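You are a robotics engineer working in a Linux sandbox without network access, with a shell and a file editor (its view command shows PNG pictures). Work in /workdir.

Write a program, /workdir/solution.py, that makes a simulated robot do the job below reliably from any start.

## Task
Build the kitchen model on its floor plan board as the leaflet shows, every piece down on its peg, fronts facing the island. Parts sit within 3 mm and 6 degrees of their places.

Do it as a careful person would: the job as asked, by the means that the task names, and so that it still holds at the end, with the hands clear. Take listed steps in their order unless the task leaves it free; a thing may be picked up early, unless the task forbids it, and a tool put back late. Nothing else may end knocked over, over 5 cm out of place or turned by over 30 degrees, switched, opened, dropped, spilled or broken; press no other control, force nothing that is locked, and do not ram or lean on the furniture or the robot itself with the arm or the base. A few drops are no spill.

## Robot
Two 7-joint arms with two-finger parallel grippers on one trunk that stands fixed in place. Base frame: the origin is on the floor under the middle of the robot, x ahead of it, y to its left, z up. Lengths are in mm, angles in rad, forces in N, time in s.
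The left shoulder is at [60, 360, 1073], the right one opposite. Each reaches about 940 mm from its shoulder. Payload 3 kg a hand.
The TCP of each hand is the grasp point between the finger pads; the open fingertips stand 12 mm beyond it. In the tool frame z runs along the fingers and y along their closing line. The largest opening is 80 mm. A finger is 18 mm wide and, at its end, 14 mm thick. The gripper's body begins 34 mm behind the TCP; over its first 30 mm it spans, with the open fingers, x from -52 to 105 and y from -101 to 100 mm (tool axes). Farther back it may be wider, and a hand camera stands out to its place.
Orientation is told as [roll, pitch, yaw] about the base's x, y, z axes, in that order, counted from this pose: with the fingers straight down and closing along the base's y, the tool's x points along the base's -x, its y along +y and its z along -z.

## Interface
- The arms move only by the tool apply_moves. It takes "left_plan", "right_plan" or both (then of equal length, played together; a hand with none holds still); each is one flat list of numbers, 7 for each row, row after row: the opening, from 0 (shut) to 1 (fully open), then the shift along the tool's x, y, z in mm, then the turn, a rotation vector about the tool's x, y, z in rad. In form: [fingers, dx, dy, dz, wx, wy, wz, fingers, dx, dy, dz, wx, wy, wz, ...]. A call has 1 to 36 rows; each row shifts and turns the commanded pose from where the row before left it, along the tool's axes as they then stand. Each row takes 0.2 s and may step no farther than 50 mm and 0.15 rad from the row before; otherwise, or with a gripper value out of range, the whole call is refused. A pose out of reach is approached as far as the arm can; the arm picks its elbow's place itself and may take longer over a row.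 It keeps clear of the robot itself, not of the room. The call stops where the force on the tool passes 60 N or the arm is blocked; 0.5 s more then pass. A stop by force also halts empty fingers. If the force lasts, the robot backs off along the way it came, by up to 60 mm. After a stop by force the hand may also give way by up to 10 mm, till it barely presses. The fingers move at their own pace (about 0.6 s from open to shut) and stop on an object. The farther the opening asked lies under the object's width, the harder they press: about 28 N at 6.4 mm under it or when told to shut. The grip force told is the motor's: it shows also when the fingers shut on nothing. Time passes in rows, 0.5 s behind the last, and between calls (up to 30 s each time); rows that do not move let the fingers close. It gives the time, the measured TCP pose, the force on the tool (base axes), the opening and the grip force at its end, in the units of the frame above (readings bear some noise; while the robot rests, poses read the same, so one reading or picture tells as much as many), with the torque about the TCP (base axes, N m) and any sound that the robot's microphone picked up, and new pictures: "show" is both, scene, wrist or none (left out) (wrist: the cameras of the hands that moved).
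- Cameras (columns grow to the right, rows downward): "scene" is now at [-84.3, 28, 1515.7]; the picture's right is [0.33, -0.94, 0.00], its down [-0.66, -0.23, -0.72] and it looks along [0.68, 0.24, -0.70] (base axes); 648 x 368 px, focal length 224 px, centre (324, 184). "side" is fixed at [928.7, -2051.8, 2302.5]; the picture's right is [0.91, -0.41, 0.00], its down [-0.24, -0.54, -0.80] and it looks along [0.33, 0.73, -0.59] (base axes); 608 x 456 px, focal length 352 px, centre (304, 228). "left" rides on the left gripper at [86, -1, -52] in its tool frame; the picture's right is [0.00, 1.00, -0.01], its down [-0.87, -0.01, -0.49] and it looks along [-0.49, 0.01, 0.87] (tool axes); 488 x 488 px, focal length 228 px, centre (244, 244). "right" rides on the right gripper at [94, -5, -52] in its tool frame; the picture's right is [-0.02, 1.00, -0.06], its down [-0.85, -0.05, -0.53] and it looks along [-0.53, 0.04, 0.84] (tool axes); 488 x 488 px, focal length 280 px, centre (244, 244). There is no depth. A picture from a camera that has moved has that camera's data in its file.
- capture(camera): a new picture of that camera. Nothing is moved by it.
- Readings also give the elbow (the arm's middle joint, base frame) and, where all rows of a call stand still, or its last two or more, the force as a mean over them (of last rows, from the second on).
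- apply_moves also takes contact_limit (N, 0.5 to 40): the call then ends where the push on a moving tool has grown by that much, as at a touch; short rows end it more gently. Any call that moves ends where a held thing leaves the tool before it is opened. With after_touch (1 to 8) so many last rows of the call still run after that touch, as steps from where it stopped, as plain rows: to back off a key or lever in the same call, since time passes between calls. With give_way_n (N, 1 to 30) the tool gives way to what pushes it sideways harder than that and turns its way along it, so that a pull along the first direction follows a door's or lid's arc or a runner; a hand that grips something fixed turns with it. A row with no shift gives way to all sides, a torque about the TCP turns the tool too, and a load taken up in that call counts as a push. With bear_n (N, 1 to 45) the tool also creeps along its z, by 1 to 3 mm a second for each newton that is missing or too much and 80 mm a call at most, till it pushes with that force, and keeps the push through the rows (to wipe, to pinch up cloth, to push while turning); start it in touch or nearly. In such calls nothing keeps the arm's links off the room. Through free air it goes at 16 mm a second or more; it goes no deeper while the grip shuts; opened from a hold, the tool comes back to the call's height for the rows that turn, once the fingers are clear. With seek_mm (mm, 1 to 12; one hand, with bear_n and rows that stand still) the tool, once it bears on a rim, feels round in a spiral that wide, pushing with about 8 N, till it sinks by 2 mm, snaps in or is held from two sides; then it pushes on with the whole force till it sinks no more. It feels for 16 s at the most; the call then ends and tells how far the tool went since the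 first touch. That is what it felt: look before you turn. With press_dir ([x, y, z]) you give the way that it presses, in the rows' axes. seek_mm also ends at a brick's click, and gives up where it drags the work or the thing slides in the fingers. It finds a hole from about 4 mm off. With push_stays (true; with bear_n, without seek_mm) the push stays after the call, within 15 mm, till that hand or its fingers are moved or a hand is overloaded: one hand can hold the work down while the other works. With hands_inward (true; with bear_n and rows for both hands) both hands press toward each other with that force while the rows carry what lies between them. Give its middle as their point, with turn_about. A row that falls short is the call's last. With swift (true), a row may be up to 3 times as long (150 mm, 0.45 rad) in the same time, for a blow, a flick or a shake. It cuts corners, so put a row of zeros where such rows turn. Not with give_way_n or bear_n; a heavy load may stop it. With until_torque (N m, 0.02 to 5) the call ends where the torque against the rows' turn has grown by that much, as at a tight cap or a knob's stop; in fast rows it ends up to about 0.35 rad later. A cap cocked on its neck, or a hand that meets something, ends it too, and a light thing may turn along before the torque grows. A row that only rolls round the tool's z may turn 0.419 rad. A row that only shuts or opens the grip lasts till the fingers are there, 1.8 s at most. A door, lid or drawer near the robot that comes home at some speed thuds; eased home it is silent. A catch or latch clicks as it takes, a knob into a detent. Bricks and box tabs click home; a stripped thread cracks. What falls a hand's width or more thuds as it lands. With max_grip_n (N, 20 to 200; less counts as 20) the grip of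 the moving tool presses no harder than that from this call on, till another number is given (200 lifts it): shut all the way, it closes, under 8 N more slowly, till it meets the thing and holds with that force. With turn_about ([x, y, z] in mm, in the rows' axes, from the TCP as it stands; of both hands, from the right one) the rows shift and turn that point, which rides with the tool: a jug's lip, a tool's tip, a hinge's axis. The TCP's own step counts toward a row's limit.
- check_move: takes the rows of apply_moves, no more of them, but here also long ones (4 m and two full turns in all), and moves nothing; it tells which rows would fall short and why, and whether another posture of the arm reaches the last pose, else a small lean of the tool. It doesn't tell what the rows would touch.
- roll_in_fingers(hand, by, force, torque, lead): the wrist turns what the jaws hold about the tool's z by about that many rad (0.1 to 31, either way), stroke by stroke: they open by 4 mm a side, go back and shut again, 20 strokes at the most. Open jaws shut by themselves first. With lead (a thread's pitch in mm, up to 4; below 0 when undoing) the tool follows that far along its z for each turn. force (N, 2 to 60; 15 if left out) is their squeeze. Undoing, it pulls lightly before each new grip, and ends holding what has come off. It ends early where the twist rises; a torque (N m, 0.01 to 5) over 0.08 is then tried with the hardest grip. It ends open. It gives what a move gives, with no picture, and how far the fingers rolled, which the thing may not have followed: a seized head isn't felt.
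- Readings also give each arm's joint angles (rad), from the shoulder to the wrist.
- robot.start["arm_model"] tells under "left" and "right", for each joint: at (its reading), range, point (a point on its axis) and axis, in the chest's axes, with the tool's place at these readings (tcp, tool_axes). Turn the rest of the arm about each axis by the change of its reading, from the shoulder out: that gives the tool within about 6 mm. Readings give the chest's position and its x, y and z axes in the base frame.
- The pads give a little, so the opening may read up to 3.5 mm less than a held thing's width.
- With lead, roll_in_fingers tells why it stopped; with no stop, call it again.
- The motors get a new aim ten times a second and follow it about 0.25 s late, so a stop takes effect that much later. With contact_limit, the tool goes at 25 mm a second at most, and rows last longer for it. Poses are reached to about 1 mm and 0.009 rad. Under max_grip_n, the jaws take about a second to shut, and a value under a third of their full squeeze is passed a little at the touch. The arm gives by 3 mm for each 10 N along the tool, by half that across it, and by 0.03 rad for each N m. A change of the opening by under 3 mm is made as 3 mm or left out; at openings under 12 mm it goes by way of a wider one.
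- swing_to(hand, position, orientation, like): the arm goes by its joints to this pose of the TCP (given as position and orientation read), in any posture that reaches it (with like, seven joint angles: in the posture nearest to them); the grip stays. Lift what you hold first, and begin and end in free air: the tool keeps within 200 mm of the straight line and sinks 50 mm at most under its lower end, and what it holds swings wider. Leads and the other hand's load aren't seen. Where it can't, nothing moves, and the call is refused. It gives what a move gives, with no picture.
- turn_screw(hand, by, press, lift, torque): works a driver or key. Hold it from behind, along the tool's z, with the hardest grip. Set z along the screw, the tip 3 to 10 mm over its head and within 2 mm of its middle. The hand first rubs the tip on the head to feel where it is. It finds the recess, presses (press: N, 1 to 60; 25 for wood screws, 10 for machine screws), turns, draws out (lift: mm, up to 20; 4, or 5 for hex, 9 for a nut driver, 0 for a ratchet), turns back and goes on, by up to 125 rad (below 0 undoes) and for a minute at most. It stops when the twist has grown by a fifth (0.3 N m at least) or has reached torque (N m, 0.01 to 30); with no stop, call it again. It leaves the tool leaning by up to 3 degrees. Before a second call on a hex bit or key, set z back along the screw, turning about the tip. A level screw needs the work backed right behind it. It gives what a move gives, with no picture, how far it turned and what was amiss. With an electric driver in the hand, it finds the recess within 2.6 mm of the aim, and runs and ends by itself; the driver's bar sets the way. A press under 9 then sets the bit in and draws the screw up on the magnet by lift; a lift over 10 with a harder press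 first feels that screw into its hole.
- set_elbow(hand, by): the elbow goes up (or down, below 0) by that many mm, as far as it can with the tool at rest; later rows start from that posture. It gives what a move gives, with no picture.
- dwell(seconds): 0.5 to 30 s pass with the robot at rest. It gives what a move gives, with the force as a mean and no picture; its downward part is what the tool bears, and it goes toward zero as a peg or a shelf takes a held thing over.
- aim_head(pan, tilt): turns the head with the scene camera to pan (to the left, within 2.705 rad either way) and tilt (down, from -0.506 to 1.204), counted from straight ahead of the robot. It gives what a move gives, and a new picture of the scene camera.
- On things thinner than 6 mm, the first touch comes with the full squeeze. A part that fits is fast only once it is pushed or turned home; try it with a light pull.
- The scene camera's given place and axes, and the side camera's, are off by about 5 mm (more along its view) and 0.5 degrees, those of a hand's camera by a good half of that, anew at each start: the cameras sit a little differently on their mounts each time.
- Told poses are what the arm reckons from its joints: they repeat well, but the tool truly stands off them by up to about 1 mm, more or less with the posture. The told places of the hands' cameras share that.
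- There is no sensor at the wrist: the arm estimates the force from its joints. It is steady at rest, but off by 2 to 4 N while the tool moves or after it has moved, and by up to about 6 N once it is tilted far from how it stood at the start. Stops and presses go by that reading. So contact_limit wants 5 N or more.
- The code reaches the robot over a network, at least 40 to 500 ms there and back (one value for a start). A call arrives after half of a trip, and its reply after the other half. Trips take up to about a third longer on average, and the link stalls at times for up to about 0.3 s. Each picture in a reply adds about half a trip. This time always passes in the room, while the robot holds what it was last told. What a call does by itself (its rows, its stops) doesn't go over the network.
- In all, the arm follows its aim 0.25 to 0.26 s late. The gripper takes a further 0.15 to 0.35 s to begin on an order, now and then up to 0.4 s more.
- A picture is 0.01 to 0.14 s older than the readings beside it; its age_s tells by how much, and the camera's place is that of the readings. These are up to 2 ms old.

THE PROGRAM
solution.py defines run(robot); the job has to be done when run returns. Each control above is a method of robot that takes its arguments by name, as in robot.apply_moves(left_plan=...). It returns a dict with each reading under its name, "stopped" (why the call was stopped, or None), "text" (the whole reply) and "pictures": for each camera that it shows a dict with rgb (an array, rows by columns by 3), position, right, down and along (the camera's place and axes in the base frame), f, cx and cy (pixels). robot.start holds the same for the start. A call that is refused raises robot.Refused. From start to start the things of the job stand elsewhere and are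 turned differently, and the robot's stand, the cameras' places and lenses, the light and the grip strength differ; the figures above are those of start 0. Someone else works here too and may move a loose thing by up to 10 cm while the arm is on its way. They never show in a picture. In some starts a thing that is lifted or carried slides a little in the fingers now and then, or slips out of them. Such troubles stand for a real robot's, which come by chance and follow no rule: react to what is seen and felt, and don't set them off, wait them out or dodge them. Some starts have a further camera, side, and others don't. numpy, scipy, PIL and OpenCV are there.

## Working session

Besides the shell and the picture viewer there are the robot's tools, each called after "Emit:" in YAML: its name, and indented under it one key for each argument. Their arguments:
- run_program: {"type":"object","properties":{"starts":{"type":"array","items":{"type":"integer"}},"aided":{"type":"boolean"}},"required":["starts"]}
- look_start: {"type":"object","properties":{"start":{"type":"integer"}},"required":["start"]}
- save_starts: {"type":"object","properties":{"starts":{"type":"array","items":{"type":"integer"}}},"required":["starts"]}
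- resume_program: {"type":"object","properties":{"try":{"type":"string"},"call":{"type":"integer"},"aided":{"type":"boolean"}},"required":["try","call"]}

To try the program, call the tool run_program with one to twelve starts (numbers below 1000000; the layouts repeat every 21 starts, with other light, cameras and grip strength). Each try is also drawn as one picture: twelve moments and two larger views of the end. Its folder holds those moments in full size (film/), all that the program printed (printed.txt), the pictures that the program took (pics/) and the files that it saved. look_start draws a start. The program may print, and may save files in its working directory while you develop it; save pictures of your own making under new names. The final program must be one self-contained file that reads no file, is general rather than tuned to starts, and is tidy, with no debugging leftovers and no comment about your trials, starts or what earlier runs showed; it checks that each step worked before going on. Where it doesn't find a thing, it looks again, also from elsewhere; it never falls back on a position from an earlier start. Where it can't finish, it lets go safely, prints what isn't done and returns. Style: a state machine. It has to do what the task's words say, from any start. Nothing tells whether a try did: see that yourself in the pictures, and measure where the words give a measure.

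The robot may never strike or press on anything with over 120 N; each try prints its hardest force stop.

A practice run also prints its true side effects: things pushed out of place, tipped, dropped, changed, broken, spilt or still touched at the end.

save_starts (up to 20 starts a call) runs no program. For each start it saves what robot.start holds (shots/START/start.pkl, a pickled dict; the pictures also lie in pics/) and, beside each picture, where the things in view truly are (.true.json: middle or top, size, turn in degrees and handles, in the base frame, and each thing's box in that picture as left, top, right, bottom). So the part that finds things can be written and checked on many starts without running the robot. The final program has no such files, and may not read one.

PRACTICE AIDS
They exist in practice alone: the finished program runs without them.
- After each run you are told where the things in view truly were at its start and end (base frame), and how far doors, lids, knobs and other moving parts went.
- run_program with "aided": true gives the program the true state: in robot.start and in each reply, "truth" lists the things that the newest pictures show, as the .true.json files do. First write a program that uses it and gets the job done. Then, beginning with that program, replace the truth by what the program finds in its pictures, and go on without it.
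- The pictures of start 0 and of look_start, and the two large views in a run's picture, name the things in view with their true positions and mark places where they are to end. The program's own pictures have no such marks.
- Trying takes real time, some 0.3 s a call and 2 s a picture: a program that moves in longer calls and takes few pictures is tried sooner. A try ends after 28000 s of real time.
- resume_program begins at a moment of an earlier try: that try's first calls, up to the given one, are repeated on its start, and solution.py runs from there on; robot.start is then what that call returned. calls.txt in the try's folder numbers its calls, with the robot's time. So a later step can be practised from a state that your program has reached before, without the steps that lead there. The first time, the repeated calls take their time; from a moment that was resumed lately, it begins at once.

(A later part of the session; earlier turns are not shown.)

```bash
cd /workdir/dev; cat src/00_head.py src/01_dev.py src/40_arm.py
```

```text
"""Builds the kitchen model on its floor plan board, in the order of the leaflet."""
import collections
import contextlib
import copy
import dataclasses
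import enum
import itertools

import cv2
import numpy as np
from scipy import ndimage
from scipy.optimize import linear_sum_assignment
from scipy.spatial.transform import Rotation

HANDS = ("left", "right")
UP = np.array([0.0, 0.0, 1.0])
QUARTERS = np.array([[1.0, 0, 0], [0, 1, 0], [-1, 0, 0], [0, -1, 0]])
FINGERS_DOWN = np.diag([-1.0, 1.0, -1.0])


# ---------------------------------------------------------------- poses and boxes

def unit(v):
    v = np.asarray(v, float)
    return v / np.maximum(np.linalg.norm(v, axis=-1, keepdims=True), 1e-9)


def rot(vector):
    """Rotation matrix of a rotation vector."""
    return cv2.Rodrigues(np.array(vector, float))[0]


def rot_z(angle):
    c, s = np.cos(angle), np.sin(angle)
    return np.array([[c, -s, 0.0], [s, c, 0.0], [0.0, 0.0, 1.0]])


def rotvec(R):
    return Rotation.from_matrix(R).as_rotvec()


def pose(position=(0, 0, 0), R=None):
    T = np.eye(4)
    T[:3, 3] = position
    if R is not None:
        T[:3, :3] = R
    return T


def inv(T):
    return pose(-T[:3, :3].T @ T[:3, 3], T[:3, :3].T)


def apply(T, points):
    return np.asarray(points, float) @ T[:3, :3].T + T[:3, 3]


def shifted(T, by):
    return pose(by) @ T


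def nudged(T, step, pivot=None):
    """T shifted by step[:3] and turned by step[3:] about the pivot, all in outer axes."""
    R = rot(step[3:])
    pivot = T[:3, 3] if pivot is None else pivot
    return pose(R @ (T[:3, 3] - pivot) + pivot + step[:3], R @ T[:3, :3])


def yaw_of(T):
    return np.arctan2(T[1, 0], T[0, 0])


def wrap(angle):
    return (angle + np.pi) % (2 * np.pi) - np.pi


def apart(A, B):
    """Distance and angle between two poses."""
    cosine = (np.sum(A[:3, :3] * B[:3, :3]) - 1) / 2
    return np.linalg.norm(A[:3, 3] - B[:3, 3]), np.arccos(np.clip(cosine, -1, 1))


def between(A, B, share):
    R = A[:3, :3] @ rot(share * rotvec(A[:3, :3].T @ B[:3, :3]))
    return pose(A[:3, 3] + share * (B[:3, 3] - A[:3, 3]), R)


def nearest_on(path, T):
    """The pose of a path that lies nearest to T."""
    options = []
    for A, B in zip(path, path[1:]):
        step = B[:3, 3] - A[:3, 3]
        options.append(between(A, B, np.clip((T[:3, 3] - A[:3, 3]) @ step / (step @ step + 1e-9), 0, 1)))
    return min(options, key=lambda option: apart(option, T)[0])


def ramp(value, none, full):
    return np.clip((value - none) / (full - none), 0, 1)


CORNER_SIGNS = np.array(list(itertools.product((-1.0, 1.0), repeat=3)))


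class Boxes:
    """A set of oriented boxes: centres, axes (as columns) and half sizes."""

    def __init__(self, centres=(), axes=(), halves=()):
        self.centres = np.reshape(centres, (-1, 3))
        self.axes = np.reshape(axes, (-1, 3, 3))
        self.halves = np.reshape(halves, (-1, 3))

    @staticmethod
    def spanning(*spans):
        """Boxes from (x0, x1, y0, y1, z0, z1) spans."""
        spans = np.reshape(np.array(spans, float), (-1, 3, 2))
        return Boxes(spans.mean(2), [np.eye(3)] * len(spans), np.abs(spans[..., 1] - spans[..., 0]) / 2)

    @staticmethod
    def union(sets):
        sets = [Boxes()] + list(sets)
        return Boxes(*(np.concatenate([getattr(b, k) for b in sets]) for k in ("centres", "axes", "halves")))

    def __len__(self):
        return len(self.centres)

    def __add__(self, other):
        return Boxes.union([self, other])

    def __getitem__(self, which):
        return Boxes(self.centres[which], self.axes[which], self.halves[which])

    def at(self, T):
        return Boxes(apply(T, self.centres), T[:3, :3] @ self.axes, self.halves)

    def scaled(self, factor):
        return Boxes(self.centres * factor, self.axes, self.halves * factor)

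    def at_each(self, poses):
        """Copies of the boxes at each of the poses, pose after pose."""
        R = poses[:, None, :3, :3]
        return Boxes((R @ self.centres[..., None])[..., 0] + poses[:, None, :3, 3], R @ self.axes,
                     np.tile(self.halves, (len(poses), 1)))

    def grown(self, by):
        return Boxes(self.centres, self.axes, self.halves + by)

    def corners(self):
        return self.centres[:, None] + (CORNER_SIGNS * self.halves[:, None]) @ self.axes.transpose(0, 2, 1)

    def extents(self):
        return (np.abs(self.axes) @ self.halves[..., None])[..., 0]

    def top(self):
        return np.max(self.centres[:, 2] + self.extents()[:, 2])

    def bottom(self):
        return np.min(self.centres[:, 2] - self.extents()[:, 2])

    def hide(self, eye, points):
        """Which points lie behind one of the boxes, seen from the eye."""
        if not len(self) or not len(points):
            return np.zeros(len(points), bool)
        rays = points - eye
        towards = self.centres - eye
        along = np.clip(towards @ rays.T / np.sum(rays * rays, 1), 0, 1)
        miss = np.sum(towards ** 2, 1)[:, None] - 2 * along * (towards @ rays.T) + along ** 2 * np.sum(rays * rays, 1)
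        box, ray = np.nonzero(miss < np.sum(self.halves ** 2, 1)[:, None])
        start = -np.einsum("ni,nij->nj", towards[box], self.axes[box])
        slope = 1 / (np.einsum("ni,nij->nj", rays[ray], self.axes[box]) + 1e-9)
        a, b = (-self.halves[box] - start) * slope, (self.halves[box] - start) * slope
        enter, leave = np.minimum(a, b).max(1), np.maximum(a, b).min(1)
        hidden = np.zeros(len(points), bool)
        hidden[ray[(enter < leave) & (enter < 1) & (leave > 0)]] = True
        return hidden

    def distances(self, points):
        """How far each point is from the nearest box."""
        local = np.einsum("pbi,bij->pbj", points[:, None] - self.centres, self.axes)
        return np.linalg.norm(np.maximum(np.abs(local) - self.halves, 0), axis=2).min(1, initial=1e3)

    def gaps(self, other, far=60.0):
        """For each pair of boxes a lower bound of the distance, at most `far`; below 0 they overlap."""
        offset = other.centres[None] - self.centres[:, None]
        gaps = (np.abs(offset) - self.extents()[:, None] - other.extents()[None]).max(2, initial=-1e9)
        i, j = np.nonzero(gaps < far)
        if len(i):
            A, B = self.axes[i].transpose(0, 2, 1), other.axes[j].transpose(0, 2, 1)
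            crossed = np.cross(A[:, :, None], B[:, None]).reshape(-1, 9, 3) + 1e-4 * A[:, :1]
            lines = np.concatenate([A, B, unit(crossed), unit(offset[i, j] + 1e-4)[:, None]], 1)
            reach = (np.abs(lines @ self.axes[i]) @ self.halves[i][..., None]
                     + np.abs(lines @ other.axes[j]) @ other.halves[j][..., None])
            gaps[i, j] = np.maximum(gaps[i, j], (np.abs(lines @ offset[i, j][..., None]) - reach).max((1, 2)))
        return np.minimum(gaps, far)

    def gap(self, other, far=60.0):
        return self.gaps(other, far).min(initial=far)
import sys, time, pickle  #DEV
np.set_printoptions(precision=2, suppress=True, linewidth=200)  #DEV
CAP = 3200; LOG = [sys.stdout]; SPY = [None]  #DEV
def log(*a):  #DEV
    print(*[np.round(x, 3) if isinstance(x, (float, np.floating)) or (isinstance(x, tuple) and x and isinstance(x[0], float)) else x for x in a], file=LOG[0], flush=True)  #DEV
def six(T):  #DEV
    return np.concatenate([T[:3, 3], np.degrees(rotvec(T[:3, :3]))])  #DEV
TRUE_NAMES={"corner block":"corner","narrow cabinet block":"narrow cabinet","drawer block":"drawers","dishwasher block":"dishwasher","sink block":"sink","wide cabinet block":"wide cabinet","microwave block":"microwave","fridge block":"fridge","oven block":"oven","pantry block":"pantry","cupboard wall block":"wall","island block":"island","model island slab":"slab","hob block":"hob","model bowl piece":"bowl","model stool piece":"stool","peg rest":"rest","floor plan board":"board"}  #DEV
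INJECT = False; DROP = dict(now=False, done=set())  #DEV
def inject(job):  #DEV
    if 'rng' not in DROP: DROP['rng'] = np.random.default_rng(int(abs(job.scene.board.sum()) * 1000)); DROP['late'] = DROP['rng'].random() < .5  #DEV
    n = job.move.name  #DEV
    if INJECT and n not in DROP['done'] and n in ORDER: DROP['done'].add(n); DROP['now'] = DROP['rng'].random() < (.9 * (n in ORDER[11:]) if DROP['late'] else .4)  #DEV
class Spy:  #DEV
    def __init__(s, r): s.r = r; s.T = {}; s.now = []; s.n = 0; s.file = open('shots.pkl', 'wb'); s.moves = open('moves.pkl', 'wb'); s.note(r.start); pickle.dump({k: v for k, v in r.start.items() if k != 'pictures'}, s.file)  #DEV
    def note(s, rep):  #DEV
        if rep.get('pictures'): s.now = rep.get('truth', [])  #DEV
        for t in rep.get('truth', []) if rep.get('pictures') else []:  #DEV
            n = TRUE_NAMES.get(t['name'])  #DEV
            if n and n != 'stool':  #DEV
                o = s.T.get(n); s.T[n] = t  #DEV
                if o and (np.linalg.norm(np.subtract(o['centre'], t['centre'])) > 2.5 or abs(o['tilt'] - t['tilt']) > 3): log('  TRUE moved', n, o['centre'], '->', t['centre'], o['yaw'], '->', t['yaw'], 'tilt', t['tilt'])  #DEV
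    def __getattr__(s, k):  #DEV
        v = getattr(s.r, k)  #DEV
        if k in ('start', 'Refused'): return v  #DEV
        def f(**kw):  #DEV
            if k == 'apply_moves' and DROP['now']:  #DEV
                DROP['now'] = False; key = [q for q in kw if q.endswith('plan')][0]; g = DROP['rng']; rows = list(kw[key][:7 * g.integers(4, 11)]); w = [*g.uniform(-.09, .09, 2), 0]  #DEV
                rows += [0, 0, 0, -12, 0, 0, 0] * 3 + [0, 0, 0, -4, *w] * 5 + [1, 0, 0, 0, 0, 0, 0] * 5 + [0, 0, 0, 0, *(-x for x in w)] * 5  #DEV
                s.n += 1; rep = v(**{key: [float(x) for x in rows]}); rep['stopped'] = 'INJECTED: the held thing left the tool'; return rep  #DEV
            s.n += 1; rep = v(**kw); s.note(rep); s.cam = kw.get('camera'); return rep  #DEV
        return f  #DEV
def spy(robot):  #DEV
    LOG[0] = open('log.txt', 'w'); SPY[0] = Spy(robot); return SPY[0]  #DEV
def record(scene, shot):  #DEV
    s = SPY[0]  #DEV
    if s: log('  pic', s.n, s.cam); pickle.dump(dict(n=s.n, cam=s.cam, told=shot.told, f=shot.f, centre=shot.centre, mount=shot.mount.copy(), tool=shot.tool, blockers=shot.blockers.__dict__, truth=s.now, scene=scene and dict(table=scene.table, scale=scene.scale, leaflet=scene.leaflet, poses=dict(scene.poses), seated=list(scene.seated))), s.file); s.file.flush()  #DEV
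def compare(scene, names):  #DEV
    s = SPY[0]  #DEV
    for n in names if s else ():  #DEV
        ts = [t for t in s.now if TRUE_NAMES.get(t['name']) == 'stool'] if n in STOOLS else [s.T[n]] if n in s.T else []  #DEV
        if ts and n in scene.poses:  #DEV
            c = scene.middle(n); t = min(ts, key=lambda t: np.linalg.norm(c - t['centre'])); m = turns_alike(n)  #DEV
            log('  ERR' if t in s.now else '  err(old)', n, (c - t['centre']).round(1), 'yaw', round(np.degrees(wrap((yaw_of(scene.poses[n]) - np.radians(t['yaw'])) * m) / m) * (m < 3), 1), 'tilt', round(np.degrees(np.arccos(min(1, scene.poses[n][2, 2]))), 1), t['tilt'])  #DEV
def report():  #DEV
    import resource; log('cpu', time.process_time(), resource.getrusage(0).ru_maxrss // 1024)  #DEV


# ---------------------------------------------------------------- arms

UPPER_ARM, FOREARM, WRIST_OFFSET, HAND_LENGTH = 327.0, 393.0, 88.0, 207.0
FOREARM_KINK = 0.21             # between the forearm's axis and the line from elbow to wrist
SPAN = (222.0, 714.0)           # shoulder to wrist, folded and stretched
LEAST_BEND = 0.1                # of the wrist; where it would straighten, the arm throws its elbow out
TWIST = 2.72                    # usable turn of the last joint to either side of its middle
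EASY_RANGE = np.array([(-2.2, 2.2), (-4, 4), (-2, 2), (-4, 4), (-4, 4), (LEAST_BEND, 4), (-4, 4)])
EASY_SWIVEL = 210.0
EASY_STEP = 0.55                # how far shoulder, upper arm and forearm may twist in one row
WHY = collections.Counter()  #DEV
FULL_GAP = 80.0
RISES = (0, 15, 30, 50, 70, 95, 120, 145, 220, 320)
LINK_RADII, LINK_MARGIN = np.array([66, 74, 74, 70, 64, 58, 58, 58]), 14.0


class Trouble(Exception):
    """A step didn't go as planned."""


class NoWay(Trouble):
    """The arm can't get to a pose."""


@dataclasses.dataclass
class Journey:
    """Where a hand is to go, and what it has to keep clear of."""

    goal: np.ndarray
    body: Boxes                 # the hand and its load, in the tool frame
    obstacles: Boxes
    beyond: tuple = ()          # poses that have to be open to the arm from the goal
    cushion: Boxes = Boxes()    # what the hand alone keeps clear of


class Arm:
    """One arm: its readings, its commanded pose, its reach and the room that it takes."""

    def __init__(self, robot, hand):
        self.robot, self.hand = robot, hand
        self.side = 1.0 if hand == "left" else -1.0
        self.model = {key: np.array(value) for key, value in robot.start["arm_model"][hand].items()}
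        self.limits = np.clip(self.model["range"] + [0.02, -0.02], EASY_RANGE[:, :1], EASY_RANGE[:, 1:])
        self.chest = pose(robot.start["chest position"])
        self.shoulder = apply(self.chest, self.model["point"][0])
        self.read(robot.start)
        self.aim, self.opening = self.tool, min(self.gap, FULL_GAP)
        self.home = pose((300, self.side * 340, 1400), FINGERS_DOWN)
        self.other_arm = Boxes.spanning((0, 365, -215 * self.side, -480 * self.side, 1380, 1730),
                                        (-200, 135, -250 * self.side, -470 * self.side, 700, 1600))
        self.mount = np.zeros(6)
        self.first_shot = self.shoot()
        self.lens = inv(self.tool) @ self.first_shot.told

    def read(self, reply):
        R = Rotation.from_euler("xyz", reply[self.hand + "_orientation"]).as_matrix() @ FINGERS_DOWN
        self.tool = pose(reply[self.hand + "_position"], R)
        self.gap = reply[self.hand + "_finger_gap"]
        self.force = np.array(reply[self.hand + "_wrist_force"])  #DEV
        self.joints = np.array(reply[self.hand + "_joint angles"])
        self.reply = reply  #DEV
        self.stopped = reply["stopped"]
        for line in reply["text"].splitlines():
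            if "leant" in line:
                print(line)
        self.text = reply["text"]  #DEV
        for line in self.text.splitlines():  #DEV
            if not line.startswith(("t:", "left_", "right_", "chest", "head pan", "stopped in", "stops so far")) and "joints allow" not in line: log("REMARK", line)  #DEV
        if self.stopped and "as much as was asked" not in self.stopped: log("HARDSTOP", self.stopped, self.tool[:3, 3], self.force)  #DEV
        if "leant" in self.text: log("LEANT", [l for l in self.text.split("\n") if "leant" in l], self.joints, self.tool[:3, 3])  #DEV

    def shoot(self):
        picture = self.robot.capture(camera=self.hand)["pictures"][self.hand]
        return Shot(picture, self.mount, self.tool, hand_screen(self.gap).at(self.tool))

    def preview(self, tool):
        """A shot with a stale picture, to tell what the camera would see from that tool pose."""
< truncated lines 322-406 >

    def twist(self, tools):
        return np.abs(self.lean_and_heading(tools)[1] - self.easy_heading(tools))

    def reaches(self, tools, spare=0.0):
        span = self.span(tools)
        return ((span > SPAN[0] + spare) & (span < SPAN[1] - spare) & (self.twist(tools) < TWIST)
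                & (self.bend(tools) > LEAST_BEND + spare / 60))

    def within_reach(self, tool):
        """The pose, shifted level towards or away from the shoulder as far as the arm needs."""
        for _ in range(4):
            span = self.span(tool)
            excess = span - np.clip(span, SPAN[0] - 5, SPAN[1] - 1)
            if abs(excess) < 0.2:
                break
            tool = shifted(tool, -excess * unit((self.wrist(tool)[0] - self.shoulder) * [1, 1, 0]))
        return tool

    def chain(self, joints):
        """The tool pose at these joint angles, the Jacobian (m, rad), and each joint's axis and point."""
        R, shift, axes, points = np.eye(3), self.chest[:3, 3], np.zeros((7, 3)), np.zeros((7, 3))
        for i, turn in enumerate(joints - self.model["at"]):
            axes[i], points[i] = R @ self.model["axis"][i], R @ self.model["point"][i] + shift
            step = rot(axes[i] * turn)
            R, shift = step @ R, step @ (shift - points[i]) + points[i]
        tool = pose(R @ self.model["tcp"] + shift, R @ self.model["tool_axes"].T)
        return tool, np.vstack([np.cross(axes, tool[:3, 3] - points).T / 1000, axes.T]), axes, points

    def solve(self, joints, target, nudge=0.0):
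        """The nearest joint angles that put the tool at a pose close by, or None if a joint would leave its easy range."""
        low, high = np.minimum(self.limits[:, 0], joints - 0.01), np.maximum(self.limits[:, 1], joints + 0.01)
        joints = joints + nudge
        for _ in range(8):
            tool, slopes, _, _ = self.chain(joints)
            turn = cv2.Rodrigues(target[:3, :3] @ tool[:3, :3].T)[0].ravel()
            error = np.concatenate([(target[:3, 3] - tool[:3, 3]) / 1000, turn])
            if np.abs(error).max() < 4e-4:
                WHY.update(np.flatnonzero((joints < low) | (joints > high)) + 1)  #DEV
                return joints if np.all((low < joints) & (joints < high)) else None
            joints = joints + slopes.T @ np.linalg.solve(slopes @ slopes.T + 1e-5 * np.eye(6), error)
        return None

    def link_room(self, joints, obstacles):
        """How far the arm's links, taken as balls, stay from the obstacles."""
        _, _, axes, points = self.chain(joints)
        elbow, wrist = points[3], points[4]
        forearm = axes[4] * np.sign(axes[4] @ (elbow - wrist))
        balls = np.array([points[2], elbow + 45 * axes[3], elbow - 45 * axes[3], wrist + 320 * forearm,
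                          wrist + 220 * forearm, wrist + 110 * forearm - self.side * 60 * axes[5],
                          wrist - self.side * 72 * axes[5], wrist])
        return (obstacles.distances(balls) - LINK_RADII).min()

    def swivel(self, joints):
        """How far the elbow stands beside the upright plane through shoulder and wrist."""
        points = self.chain(joints)[3]
        return (points[3] - points[0]) @ unit(np.cross(UP, points[4] - points[0]))

    def postures(self, joints, obstacles):
        """This posture, then those that the elbow can swing to while the tool rests, the most upright first."""
        if abs(self.swivel(joints)) < 110:
            yield joints
        tool, found = self.chain(joints)[0], [joints]
        need, widest = min(LINK_MARGIN, self.link_room(joints, obstacles) - 3), max(EASY_SWIVEL, abs(self.swivel(joints)) + 20)
        for sense in (-1, 1):
            q, way = joints, sense * np.linalg.svd(self.chain(joints)[1])[2][-1]
            for _ in range(10):
                idle = np.linalg.svd(self.chain(q)[1])[2][-1]
                way = idle * np.sign(idle @ way)
                q = self.solve(q, tool, 0.25 * way)
                if (q is None or self.link_room(q, obstacles) < need or abs(self.swivel(q)) > widest
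                        or abs(q[2]) > max(1.5, abs(joints[2]))):
                    break
                found.append(q)
        yield from sorted(found, key=lambda q: abs(self.swivel(q)) + 40 * abs(q[2]) + 30 * abs(q[4])
                          - 1.5 * min(self.link_room(q, obstacles), 70))

    def track(self, joints, way, obstacles):
        """The postures in which the arm would follow the way, as far as it reaches and stays clear."""
        need, passed = min(LINK_MARGIN, self.link_room(joints, obstacles) - 1), []
        for tool in way:
            before, joints = joints, self.solve(joints, tool)
            if joints is None or max(abs(joints - before)[:5:2]) > EASY_STEP or self.link_room(joints, obstacles) < need:
                break
            passed.append(joints)
        return passed

    def sure_steps(self, postures, obstacles):
        """How many of the postures ahead stay clear even if the elbow wanders farther than is reckoned."""
        elbow = self.chain(self.joints)[3][3]
        for i, joints in enumerate(postures):
            drift = min(50, 0.4 * np.linalg.norm(self.chain(joints)[3][3] - elbow))
            if 5 < i < len(postures) - 2 and self.link_room(joints, obstacles) < drift:
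                return i
        return len(postures)

    def legs(self, joints, way, obstacles, beyond=()):
        """Splits a way into legs (posture to start in, poses, last posture) that keep the links clear, or None.

        The poses beyond its end have to be open to the arm without a further change of posture.
        """
        legs = []
        while len(legs) < 5:
            best = (joints, [])
            for posture in self.postures(joints, obstacles):
                passed = self.track(posture, [*way, *beyond], obstacles)
                if len(passed) == len(way) + len(beyond):
                    return legs + [(posture, way, passed[-1])]
                best = max(best, (posture, passed), key=lambda option: len(option[1]))
            count = min(len(best[1]) - 1, len(way))
            if count < 1:
                break
            joints = best[1][count - 1]
            legs.append((best[0], way[:count], joints))
            way = way[count:]
        return None

    def take_posture(self, joints):
        """Swings the elbow in small steps, so that the tool stays where it is."""
        start = self.joints
        count = int(np.ceil(np.abs(joints - start).max() / 0.4 - 0.15))
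        orientation = Rotation.from_matrix(self.aim[:3, :3] @ FINGERS_DOWN).as_euler("xyz")
        for i in range(count):
            like = start + (joints - start) * (i + 1) / count
            try:
                self.read(self.robot.swing_to(hand=self.hand, position=self.aim[:3, 3].tolist(),
                                              orientation=orientation.tolist(), like=like.tolist()))
            except self.robot.Refused:
                log("REFUSED swing", self.joints, like)  #DEV
                return self.read(self.robot.set_elbow(hand=self.hand, by=30))
            log("swing", self.hand, like, self.joints, apart(self.aim, self.tool), self.text.split("\n")[0])  #DEV

    def rehearse(self, joints, start, journey):
        """The posture in which a journey would end, or None if there is no clear way."""
        obstacles, beyond = journey.obstacles + self.other_arm, journey.beyond
        way = self.route(start, journey.goal, journey.body, obstacles + journey.cushion)
        legs = way and self.legs(joints, way, obstacles, beyond)
        if not legs: log("  rehearsal fails", "legs" if way else "route", len(beyond))  #DEV
        return legs[-1][-1] if legs else None

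    def travel(self, journey, pace=45.0, **options):
        """Makes a journey by a clear way. The other arm has to be at home."""
        obstacles, beyond = journey.obstacles + self.other_arm, journey.beyond
        ends = self.aim, journey.goal, journey.body, obstacles + journey.cushion
        way = self.route(*ends) or self.route(*ends, margin=5.0)
        for _ in range(16 if way else 0):
            legs = self.legs(self.joints, way, obstacles, beyond)
            if not legs:
                break
            self.take_posture(legs[0][0])
            passed = self.track(self.joints, [*way, *beyond], obstacles)
            through = len(passed) == len(way) + len(beyond)
            leg = way[:self.sure_steps(passed[:min(len(way), len(passed) - (not through))], obstacles)]
            if leg and not self.confirms(leg):
                break
            if leg:
                self.move(leg, pace, **options)
            way = way[len(leg):]
            if through and not way:
                return self.true_up()
        log("no way", way is None, self.aim[:3, 3], journey.goal[:3, 3], self.joints)  #DEV
        raise NoWay(f"the {self.hand} arm has no clear way")

    def true_up(self):
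        """Rows add up on the robot's own aim, which strays at stops; in free air the tool shows by how much."""
        goal, (distance, angle) = self.aim, apart(self.aim, self.tool)
        if distance > 2.2 or angle > 0.015:
            log("true up", distance, angle)  #DEV
            self.aim = self.tool
            self.move([goal], 6.0, rest=0)

    def confirms(self, waypoints):
        """Asks the robot whether it can follow the waypoints from where it stands."""
        keep = np.unique(np.linspace(0, len(waypoints) - 1, min(36, len(waypoints))).round().astype(int))
        rows, at = [], self.aim
        for i in keep:
            change = inv(at) @ waypoints[i]
            rows += [self.opening / FULL_GAP, *change[:3, 3], *rotvec(change[:3, :3])]
            at = waypoints[i]
        try:
            return "fall short" not in self.robot.check_move(**{self.hand + "_plan": [float(v) for v in rows]})["text"]
        except self.robot.Refused:
            return False

    def body(self, gap):
        """The hand with its camera and bracket, in the tool frame."""
        camera = Boxes.spanning((-14, 14, -14, 14, -27, 1)).at(self.lens)
        bracket = Boxes.spanning((30, self.lens[0, 3], -12, 12, -100, self.lens[2, 3] - 16))
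        return hand_boxes(gap) + camera + bracket

    def wrist_boxes(self, tools):
        root, way = self.wrist(tools)
        frames = tools.copy()
        frames[:, :3] = np.stack([way, np.cross(tools[:, :3, 2], way), tools[:, :3, 2], root], -1)
        return Boxes.spanning((30, 150, 56 * self.side, -120 * self.side, -70, 55)).at_each(frames)

    def sweep(self, start, goal, step=30.0):
        """Poses from start to goal that turn the hand the way round that its last joint allows."""
        (lean0, heading0), (lean1, heading1) = self.lean_and_heading(start), self.lean_and_heading(goal)
        travel = goal[:3, 3] - start[:3, 3]
        turn = np.hypot(heading1 - heading0, np.linalg.norm(lean1 - lean0))
        count = max(1, int(np.ceil(max(np.linalg.norm(travel) / step, turn / 0.125))))
        return [pose(start[:3, 3] + k * travel,
                     rot(lean0 + k * (lean1 - lean0)) @ rot_z(heading0 + k * (heading1 - heading0)) @ FINGERS_DOWN)
                for k in np.arange(1, count + 1) / count]

    def clearances(self, tools, body, obstacles, far=24.0):
        """How far the hand, with what it holds, and the wrist stay from the obstacles at each pose."""
        hand = body.at_each(tools).gaps(obstacles, far).reshape(len(tools), len(body) * len(obstacles))
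        return np.hstack([hand, self.wrist_boxes(tools).gaps(obstacles, far)]).min(1, initial=far)

    def detours(self, start, goal):
        """The corners of ways from start to goal: rising gently; up, level and down; then bent away from the sides."""
        low, high = sorted((start[2, 3], goal[2, 3]))
        for rise in RISES[:6]:
            if rise + 15 < goal[2, 3] - start[2, 3] < 170:
                yield [start, self.within_reach(shifted(start, rise * UP)), goal]
        lower = [low + rise for rise in (145, 70, 15) if low + rise < high - 40]
        asides = [(-80, -40 * self.side, 0), (30, -100 * self.side, 0), (-160, -80 * self.side, 0)]
        for height, aside in itertools.chain(
                itertools.product(lower + [high + rise for rise in RISES], [None]),
                itertools.product(lower + [high + rise for rise in (30, 80, 140, 220)], asides)):
            if height < max(high, self.home[2, 3]) + 1:
                corners = [shifted(end, (height - end[2, 3]) * UP) for end in (start, goal)]
                corners[1:1] = [shifted(corner, aside) for corner in corners if aside]
                yield [start] + [self.within_reach(corner) for corner in corners] + [goal]

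    def route(self, start, goal, body, obstacles, margin=14.0):
        """The simplest way from start to goal that keeps the body clear, or None."""
        ends = np.array([start, goal])
        rooms = self.clearances(ends, body, obstacles)
        for corners in self.detours(start, goal):
            way = [self.within_reach(tool) for a, b in zip(corners, corners[1:])
                   if max(apart(a, b)) > 0.01 for tool in self.sweep(a, b, 42.0)][:-1] + [goal]
            tools = np.array(way + [between(a, b, 0.5) for a, b in zip([start] + way, way)])
            away = np.linalg.norm(tools[:, None, :3, 3] - ends[:, :3, 3], axis=2)
            aside = (np.linalg.norm(tools[:, None, :2, 3] - ends[:, :2, 3], axis=2)
                     + 70 * np.linalg.norm(tools[:, None, :3, :3] - ends[:, :3, :3], axis=(2, 3)))
            need = np.minimum(rooms - 1.5, 0.7 * rooms) + 0.2 * np.maximum(aside - 4, 0)
            need = np.minimum(margin, np.maximum(need, np.where(away > 150, 2, -np.inf)).min(1))
            if np.all(self.clearances(tools, body, obstacles, margin) >= need):
                return way
        return None

    def viewpoints(self, chance, points, ways, near, obstacles, count=12000):
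        """Clear poses, drawn by chance, from which the camera faces one of the points from about its way."""
        pick = chance.integers(len(points), size=count)
        outward = unit(ways[pick] + chance.normal(0, 0.25, (count, 3)))
        eyes = points[pick] + outward * near * chance.uniform(0.7, 1.8, (count, 1))
        leans, headings = chance.normal(0, 0.35, (count, 3)) * [1, 1, 0], chance.uniform(-np.pi, np.pi, (count, 1)) * UP
        tools = np.tile(np.eye(4), (count, 1, 1))
        tools[:, :3, :3] = (Rotation.from_rotvec(leans) * Rotation.from_rotvec(headings)).as_matrix() @ FINGERS_DOWN
        tools[:, :3, 3] = eyes - tools[:, :3, :3] @ self.lens[:3, 3]
        facing = np.sum(tools[:, :3, :3] @ self.lens[:3, 2] * outward, 1) < -0.87
        ahead = (tools[:, 0, 3] > 280) & (tools[:, 1, 3] * self.side > -300)
        tools = tools[facing & ahead & (np.linalg.norm(leans, axis=1) < 0.7) & self.reaches(tools, 10)][:600]
        return tools[self.clearances(tools, self.body(FULL_GAP), obstacles + self.other_arm) > 18][:250]
```

```bash
cd /workdir/dev; cat src/70_job.py
```

```text
# ---------------------------------------------------------------- the job

OVERVIEWS = (   # rounds of places to look for the board from, for each arm: x, y, heading and lean
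    (((380, 330, 0, 0.15), (520, 330, -0.7, 0)), ((380, -100, 0, 0.15), (560, -120, 0.7, 0))),
    (((600, 250, 0, -0.3), (420, 300, -1.4, 0)), ((600, -100, 0, -0.3), (420, -150, 1.4, 0))))
OVERVIEW_HEIGHT = 1140.0
CALIBRATION_REACHES = (7, 6, 5, 5, 5, 4, 4, 3, 3, 2, 1.5, 1.5)
SLIDE_FORCES = (7, 11, 15)
MOST_TROUBLES, MOST_MOVES, MOST_PRESSES, MOST_INSPECTIONS = 10, 80, 9, 3


class Job:
    """The state machine. Each state is the method of its name, which gives the next state."""

    def __init__(self, robot):
        self.robot = robot
        self.arms = [Arm(robot, hand) for hand in HANDS]
        self.scene = self.lookout = self.planner = None
        self.move = None
        self.held = None        # the pose of the held piece in the tool frame
        self.leads = []         # places near which something has to be looked for
        self.shifted = set()    # pieces that have been set down elsewhere, so that they can be seen anew
        self.troubles = collections.Counter()
        self.moves = self.slides = self.second_looks = self.inspections = 0
        self.approved = False

    def run(self):
        state = State.OVERVIEW
        while state:
            log(f"== {state.name} t={max(a.reply['t'] for a in self.arms)}")  #DEV
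            if max(a.reply['t'] for a in self.arms) > CAP: state = State.FINISH  #DEV
            try:
                state = getattr(self, state.name.lower())()
            except Exception as trouble:
                if not isinstance(trouble, Trouble): import traceback; log("CRASH", traceback.format_exc())  #DEV
                state = self.after(trouble, state)

    def after(self, trouble, state):
        """The state to go on with after a trouble."""
        print(f"{state.name.lower()}: {trouble}")
        log("TROUBLE", state.name, trouble)  #DEV
        step = self.scene and self.scene.next_piece()
        self.troubles[step] += 1
        if state is State.FINISH:
            return None
        return State.RECOVER if self.planner and self.troubles[step] < MOST_TROUBLES else State.FINISH

    def overview(self):
        shots = []
        for arm in self.arms:
            raised = shifted(arm.aim, (OVERVIEW_HEIGHT - arm.aim[2, 3]) * UP)
            arm.move([raised, pose((380, arm.side * 330, OVERVIEW_HEIGHT), FINGERS_DOWN)], opening=FULL_GAP)
        for places in OVERVIEWS:
            for arm, views in zip(self.arms, places):
                for x, y, heading, lean in views:
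                    view = pose((x, y, OVERVIEW_HEIGHT), rot_z(heading) @ rot([0, lean, 0]) @ FINGERS_DOWN)
                    arm.follow(arm.sweep(arm.aim, view, 45))
                    shots.append(arm.shoot())
                    record(None, shots[-1])  #DEV
            merit, board, scale = find_board(shots)
            log("overview", merit, six(board), scale)  #DEV
            if merit > 0.3:
                self.scene = Scene(find_table(shots, board), board, scale)
                self.lookout = Lookout(self.scene, self.arms)
                return State.CALIBRATE
        raise Trouble("the floor plan board isn't to be seen")

    def calibrate(self):
        scene, shots = self.scene, []
        for _ in range(2):
            shots += [shot for arm in self.arms[::-1] for shot in self.lookout.look_at_board(arm)]
            board, scale = fit_board(shots, scene.board, scene.scale, (8, 6, 4))
            if agreement(shots, BOARD.scaled(scale), board, slack=3)[0] < 0.4:
                _, board, scale = find_board(shots)
            board, scale = fit_board(shots, board, scale, CALIBRATION_REACHES, [arm.mount for arm in self.arms])
            log("calibrated", agreement(shots, BOARD.scaled(scale), board), six(board), scale, [a.mount for a in self.arms])  #DEV
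            if agreement(shots, BOARD.scaled(scale), board, slack=2)[0] > 0.55:
                scene.measure(board, scale)
                self.planner = Planner(scene, self.arms)
                return State.SEARCH
        raise Trouble("the close pictures don't show the board")

    def search(self):
        scene, lookout = self.scene, self.lookout
        places = self.leads + [scene.middle(name) for name in lookout.doubts if name in scene.poses]
        shots = lookout.look_over(places or None) or lookout.look_over()
        if not places:
            scene.leaflet = find_leaflet(shots, scene.table)
        lookout.review(places, shots)
        self.leads, lookout.doubts, fallen = [], set(), bool(places)
        for rounds_left in (3, 2, 1, 0):
            found = lookout.find(shots, fallen)
            unsure = [name for name in found if name in ORDER and not lookout.certain(name, shots)]
            missing = [name for name in ORDER if name not in scene.poses]
            log("found", found, "unsure", unsure, "missing", missing)  #DEV
            if not (rounds_left and unsure + missing):
                break
            shots += lookout.look_around(unsure, 2 + len(unsure)) if unsure else []
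            shots += lookout.look_over() if missing else []
            fallen |= bool(missing) and rounds_left < 3
            for family in FAMILIES:
                for name in set(family) & set(found) if set(family) & set(unsure + missing) else ():
                    scene.forget(name)
        for name in scene.loose():
            if name not in unsure and scene.sits(name, scene.poses[name], 2.8):
                scene.seated.append(name)
        scene.unproven -= set(found)
        scene.unproven |= {name for name in found if name in unsure or not upright(scene.poses[name])}
        compare(scene, found)  #DEV
        return State.CHOOSE

    def choose(self):
        name = self.scene.next_piece()
        if self.lookout.doubts or self.leads:
            return State.SEARCH
        if self.moves >= MOST_MOVES:
            return State.FINISH
        self.move = None
        if name is None:
            self.move = self.planner.put_back() if self.troubles[None] < 2 else None
            self.moves += 1
            return State.REACH if self.move else State.INSPECT
        if name not in self.scene.poses:
            self.troubles[name] += 3
            raise Trouble(f"the {name} isn't to be seen")
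        self.move = self.planner.next_move(name in self.scene.unproven and name not in self.shifted)
        if not self.move:
            self.leads.append(self.scene.middle(name))
            self.park()
            self.planner.forget_rehearsals()
            raise Trouble(f"no hand can get the {name} to its peg")
        self.moves += 1
        return State.REACH

    def reach(self):
        arm = self.move.arm
        self.lookout.make_way_for(arm)
        arm.opening = self.move.opening
        arm.travel(self.planner.way_in(self.move))
        self.sight()
        return State.SEARCH if self.lookout.doubts else self.move.action

    def sight(self, shifts=((0, 0, 0),)):
        """Looks at the piece to be taken, which may be off by one of the shifts, and corrects the move by what is seen."""
        scene, move, name = self.scene, self.move, self.move.name
        shot, before = self.lookout.shoot(move.arm), scene.poses[name]
        shape, screens = scene.kit[name], scene.screens(name)
        spread = [2, 2, 0, 0, 0, 0.05 * (turns_alike(name) < 3 or not upright(before))]
        fits = [fit_pose([shot], shape, shifted(before, shift), screens, spread, (8, 5, 3, 1.5)) for shift in shifts]
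        scene.poses[name] = max(fits, key=lambda fit: merit_of([shot], shape, fit, screens))
        change = scene.poses[name] @ inv(before)
        move.stroke = [(change @ tool, gap) for tool, gap in move.stroke]
        self.lookout.check(shot)
        log("sight", name, six(inv(before) @ scene.poses[name]), "tool", six(inv(move.entry) @ move.arm.tool)); compare(scene, [name])  #DEV

    def go_down(self, height):
        """Brings the hand to that height above the move's entry, and sees that the piece is still there."""
        scene, move, arm, name = self.scene, self.move, self.move.arm, self.move.name
        body = arm.body(move.opening)
        depth = scene.boxes(name).top() - body.at(move.entry).bottom()
        close = arm.within_reach(shifted(move.entry, (depth + 10) * UP))
        arm.travel(Journey(close, body, scene.things() + scene.top(), move.tools), 10, contact_limit=15)
        if not arm.follow([shifted(move.entry, height * UP)], 5, contact_limit=8):
            log("early touch", (arm.tool - move.entry)[:3, 3], arm.force)  #DEV
            if (arm.tool - move.entry)[2, 3] > height + 2.5:
                raise Trouble(f"the fingers have met something above the {name}")
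            arm.move([shifted(arm.aim, UP)])
            height = (arm.tool - move.entry)[2, 3]
        self.sight()
        if name in self.lookout.doubts:
            raise Trouble(f"the {name} isn't at the fingers")
        arm.home_in(shifted(move.entry, height * UP), np.zeros(3), 1.0)

    def touch_down(self):
        """Lowers the fingers till they bear."""
        move, arm = self.move, self.move.arm
        arm.follow([shifted(arm.aim, (move.entry[2, 3] - arm.tool[2, 3] - 5) * UP)], 2, rest=0, contact_limit=5)
        log("stroke touch", bool(arm.stopped), (arm.tool - move.entry)[:3, 3], arm.force); self.lookout.shoot(arm)  #DEV

    def slide(self):
        scene, move, arm = self.scene, self.move, self.move.arm
        self.go_down(scene.boxes("wall").top() + 4 - arm.body(move.opening).at(move.entry).bottom())
        self.touch_down()
        if not self.slides:
            scene.rest_place = scene.poses.get("rest")
        self.planner.setbacks.append((arm.hand, move.tool, 1.5))
        arm.wipe(shifted(arm.aim, -1.5 * UP) @ inv(move.entry) @ move.tools, SLIDE_FORCES[self.slides % len(SLIDE_FORCES)])
        self.slides += 1
        log("stroke wiped", six(inv(move.tool) @ arm.tool), arm.force, "want", apply(move.way[-1], self.scene.kit["wall"].middle), np.degrees(yaw_of(move.way[-1]))); self.lookout.shoot(arm)  #DEV
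        arm.move([shifted(arm.aim, 12 * UP)], 3)
        self.withdraw(arm)
        self.leads.append(move.tool[:3, 3])
        self.lose("wall")
        return State.SEARCH

    def shove(self):
        scene, arm, way = self.scene, self.move.arm, self.scene.table[:3, 1]
        self.go_down(0)
        ahead = (self.move.tool - arm.tool)[:3, 3] @ way
        arm.move([shifted(arm.aim, max(ahead - 30, 0) * way)], 5, rest=0, contact_limit=15)
        if arm.follow([shifted(arm.aim, 42 * way)], 2, rest=0, contact_limit=9):
            raise Trouble("the wall hasn't met the room's wall")
        log("stroke push", (arm.tool - self.move.tool)[:3, 3] @ way + 14, arm.force); self.lookout.shoot(arm)  #DEV
        finger, middle = np.sign(arm.tool[2, 1]), scene.middle("wall")
        ahead = (apply(arm.tool, (0, -finger * FULL_GAP / 2, 12)) - middle) @ way + scene.kit["wall"].size[0] / 2
        scene.poses["wall"] = scene.berth(middle + ahead * way, scene.poses["wall"][:3, 2])
        self.move = self.planner.scoop(scene.poses["wall"], finger)[0]
        arm.move([shifted(arm.aim, -6 * way)], 3)
        return State.SCOOP

    def scoop(self):
        move, arm = self.move, self.move.arm
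        self.sight(np.outer(range(-24, 25, 6), self.scene.table[:3, 0]))
        if "wall" in self.lookout.doubts:
            raise Trouble("the wall isn't at the fingers")
        arm.home_in(shifted(move.entry, SHOVE_HEIGHT * UP), np.zeros(3), 0.7)
        self.touch_down()
        arm.move([shifted(arm.aim, 0.4 * UP)])
        self.take()
        arm.move([shifted(arm.aim, -50 * self.scene.table[:3, 1])], 8)
        move.target = self.planner.refuge(move, self.held)
        return State.CARRY

    def grasp(self):
        self.go_down(0)
        self.take()
        return State.CARRY

    def take(self):
        """Runs the move's stroke, shuts the fingers and lifts the piece."""
        move, arm, name = self.move, self.move.arm, self.move.name
        offset = arm.aim @ inv(move.entry)
        for gap, part in itertools.groupby(move.stroke[1:], key=lambda step: step[1]):
            tools = [offset @ tool for tool, _ in part]
            if not arm.follow(tools, 4, turn=0.05, opening=gap, contact_limit=25):
                if "left the tool" not in str(arm.stopped):
                    raise Trouble(f"the fingers don't get round the {name}")
                arm.move(tools[-1:], 4, turn=0.05, contact_limit=25)
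            log("stroke", gap, True, arm.gap, arm.force); self.lookout.shoot(arm)  #DEV
        arm.move([], opening=0, rest=5)
        log("closed", arm.gap, move.width, arm.force)  #DEV
        if abs(arm.gap + 1 - move.width) > (3 if name in ORDER else 7):
            raise Trouble(f"the fingers haven't got the {name} squarely")
        self.held = pinched(inv(arm.tool) @ move.tool) @ inv(move.grip)
        self.second_looks = 0
        arm.move([self.planner.lift(move, self.held, arm.aim)], 8)

    def holding(self):
        return self.held is not None and self.move.arm.gap > 2.5 and "left the tool" not in str(self.move.arm.stopped)

    def check_hold(self):
        if self.move.arm.gap < self.move.width - 6:
            self.move.width = self.move.arm.gap
            self.scene.unproven.add(self.move.name)
            raise Trouble(f"the {self.move.name} has slipped " + ("in" if self.holding() else "out of") + " the fingers")

    def goal(self):
        return self.planner.goal(self.move, self.held)

    def carry(self):
        move = self.move
        inject(self)  #DEV
        move.arm.travel(self.planner.way_over(move, self.held, True), 30)
        self.take_aim(True)
        if move.target is not None:
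            return State.SET_DOWN
        move.arm.travel(self.planner.way_over(move, self.held, False), 10, contact_limit=9)
        return State.SEAT if self.take_aim() else State.CARRY

    def take_aim(self, high=False):
        """Looks at the held piece and at its target. Tells whether to go on: a slide is measured from higher up."""
        scene, move, arm, name = self.scene, self.move, self.move.arm, self.move.name
        self.check_hold()
        scene.poses[name] = arm.tool @ self.held
        shot = self.lookout.shoot(arm)
        shape, screens = scene.kit[name], scene.screens(name)
        in_view = high or share_in_view(shot, shape, scene.poses[name], screens) > 0.25
        slid = fit_slide(shot, shape, self.held, screens, move.tool) if in_view else None
        if slid is not None: log("slid", "HL"[not high], six(slid @ inv(self.held))[[0, 2, 4]].round(1))  #DEV
        if slid is not None and high:
            self.held = slid
            scene.poses[name] = arm.tool @ slid
        elif slid is not None and self.second_looks < 2:
            self.second_looks += 1
            return False
        if move.target is None:
            self.lookout.fit_base(name, shot)
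        self.lookout.check(shot, name)
        compare(scene, [name, CARRIERS.get(name, "board")])  #DEV
        if self.lookout.doubts & {"board", CARRIERS.get(name)} and move.target is None:
            raise Trouble(f"the peg of the {name} isn't where it was")
        if move.target is None and not self.planner.has_room(move, self.goal()):
            raise Trouble(f"the {name} has slid too far in the fingers")
        return True

    def press(self, goal, limit, beyond=3):
        """Lowers the held piece till it bears; gives its height above the goal."""
        arm = self.move.arm
        drop = arm.tool[2, 3] - goal[2, 3] + beyond + limit / 3
        arm.follow([shifted(arm.aim, -drop * UP)], 2, rest=0, contact_limit=limit)
        log("press", six(inv(goal) @ arm.tool), arm.force, arm.stopped)  #DEV
        self.check_hold()
        return arm.tool[2, 3] - goal[2, 3]

    def seat(self):
        arm, name, misses = self.move.arm, self.move.name, []
        peg = peg_height(name) * self.scene.scale
        for _ in range(MOST_PRESSES):
            goal, foot = self.goal(), self.held[:3, 3]
            hover = shifted(goal, next_offset(goal[:3, 1], misses) + (peg + 3) * UP)
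            arm.move([arm.correction(hover)], 4, rest=0, contact_limit=9)
            arm.home_in(hover, foot, 0.6)
            tried = apply(arm.tool, foot) - apply(goal, foot)
            height = self.press(goal, 6)
            if 1.2 < height < peg + 1.5:
                height = self.press(goal, 16)
            log("tried", name, goal[:3, :3].T @ (tried * [1, 1, 0]), height)  #DEV
            if height < 2.8:
                return State.RELEASE
            misses.append((tried, height < peg - 1))
            arm.move([shifted(arm.aim, max(peg + 4 - height, 3) * UP)], 4)
            if height > peg + 2.5 and len(misses) > 1:
                break
            if not self.take_aim():
                return State.CARRY
        raise Trouble(f"the {name} doesn't go down on its peg")

    def set_down(self):
        move, goal = self.move, self.goal()
        move.arm.follow([shifted(goal, (move.arm.aim - goal)[2, 3] * UP), shifted(goal, 6 * UP)], 6, rest=0, contact_limit=8)
        if self.press(goal, 6, 12) > 3 and self.press(goal, 9, 12) > self.planner.sag(move, self.held, goal) + 3:
            raise Trouble(f"something is under the {move.name}")
        return State.RELEASE

    def release(self):
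        scene, move, arm, name = self.scene, self.move, self.move.arm, self.move.name
        goal = self.goal() @ self.held
        scene.poses[name] = shifted(goal, ((arm.tool @ self.held)[:3, 3] - goal[:3, 3]) * [1, 1, 0])
        self.let_go(self.planner.opening(name, arm, arm.tool, move.width))
        shot = self.lookout.shoot(arm)
        spread = [1, 1, 0, 0, 0, 0.03 * (turns_alike(name) < 3)]
        scene.poses[name] = fit_pose([shot], scene.kit[name], scene.poses[name], scene.screens(name), spread)
        self.lookout.confirmed.pop(name, None)
        self.lookout.check(shot)
        log("released", name, six(inv(goal) @ scene.poses[name])); compare(scene, [name])  #DEV
        if move.target is None:
            scene.poses[name] = scene.poses[name] @ inv(move.turn)
            scene.seated.append(name)
            if not scene.sits(name, scene.poses[name], 2.8):
                self.lookout.doubts.add(name)
        elif name in scene.unproven or move.settles:
            self.shifted.add(name)
            self.lose(name)
        self.withdraw(arm)
        return State.CHOOSE

    def let_go(self, opening):
        """Opens the fingers and lifts them off the piece."""
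        arm, self.held = self.move.arm, None
        arm.follow([], opening=opening)
        top = self.scene.boxes(self.move.name).top()
        arm.move([shifted(arm.aim, max(10, top + 20 - arm.body(opening).at(arm.tool).bottom()) * UP)], 10)

    def withdraw(self, arm):
        """Lifts the hand above all that stands on the table."""
        rise = self.scene.rise_to_clear(arm.body(arm.opening).at(arm.tool))
        if rise > 0:
            arm.move([arm.within_reach(shifted(arm.aim, rise * UP))], 30, rest=0)

    def park(self):
        for arm in self.arms:
            self.withdraw(arm)
        for arm in self.arms:
            self.lookout.park(arm)

    def lose(self, name):
        """Forgets a piece, so that it is looked for where it was last."""
        self.leads.append(self.scene.middle(name))
        self.scene.forget(name)

    def recover(self):
        move, scene = self.move, self.scene
        if move and self.held is not None:
            scene.poses[move.name] = move.arm.tool @ self.held
            if self.holding():
                self.planner.setbacks.append((move.arm.hand, self.goal(), 5.0))
                self.leads.append(move.arm.tool[:3, 3])
                move.arm.follow([shifted(move.arm.aim, 15 * UP)], 8)
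                move.target = self.planner.refuge(move, self.held)
                return State.CARRY
            self.held = None
            self.lose(move.name)
        elif move and move.name in scene.poses:
            self.planner.setbacks.append((move.arm.hand, move.tool, 5.0))
            self.lose(move.name)
            move.arm.follow([], opening=max(move.opening, move.arm.opening))
        self.move = None
        for arm in self.arms:
            self.withdraw(arm)
        return State.SEARCH

    def inspect(self):
        scene = self.scene
        self.inspections += 1
        shots = self.lookout.look_around(ORDER, 7)
        self.lookout.review([scene.middle(name) for name in ORDER], shots)
        self.approved = scene.next_piece() is None
        compare(scene, ORDER)  #DEV
        if self.approved or self.inspections >= MOST_INSPECTIONS:
            return State.FINISH
        self.leads += [scene.seat(name)[:3, 3] for name in ORDER if name not in scene.poses]
        return State.CHOOSE

    def finish(self):
        undone = [name for name in ORDER if not self.scene or name not in self.scene.seated]
        print("Not on their pegs: " + ", ".join(undone) if undone else
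              "The model is built." if self.approved else "The model is built, but not looked over.")
        if self.holding():
            arm = self.move.arm
            drop = self.planner.load(self.move, self.held).at(arm.tool).bottom() - self.scene.floor + 3
            arm.follow([shifted(arm.aim, -drop * UP)], 3, contact_limit=6)
            self.scene.poses[self.move.name] = arm.tool @ self.held
            self.let_go(self.move.width + FINGER_PLAY)
        if self.lookout:
            self.park()


def pinched(offset):
    """What is left of a piece's offset in the tool frame once the pads have squared it."""
    return pose(offset[:3, 3] * [1, 0, 1], rot(rotvec(offset[:3, :3]) * [0, 1, 0]))


def next_offset(closing, misses):
    """The level offset at which the peg most likely is; it is surest along the closing line.

    Each miss is an offset, and whether the piece sank as far as the peg's chamfer there.
    """
    grid = level_grid((-5, -5), (5.1, 5.1), 0.25, 0)
    along = grid @ unit(closing * [1, 1, 0])
    odds = np.exp(-0.5 * (np.sum(grid ** 2, 2) / 2.0 ** 2 + along ** 2 / 1.8 ** 2))
    for miss, chamfer in misses:
        distance = np.linalg.norm(grid[..., :2] - miss[:2], axis=2)
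        odds *= ramp(distance, 0.8, 1.9) * (1 - 0.8 * ramp(distance, 2.4, 3.2) * chamfer)
    return grid.reshape(-1, 3)[ndimage.gaussian_filter(odds, 2.5).argmax()]


def run(robot):
    robot = spy(robot)  #DEV
    Job(robot).run()
    report()  #DEV
```

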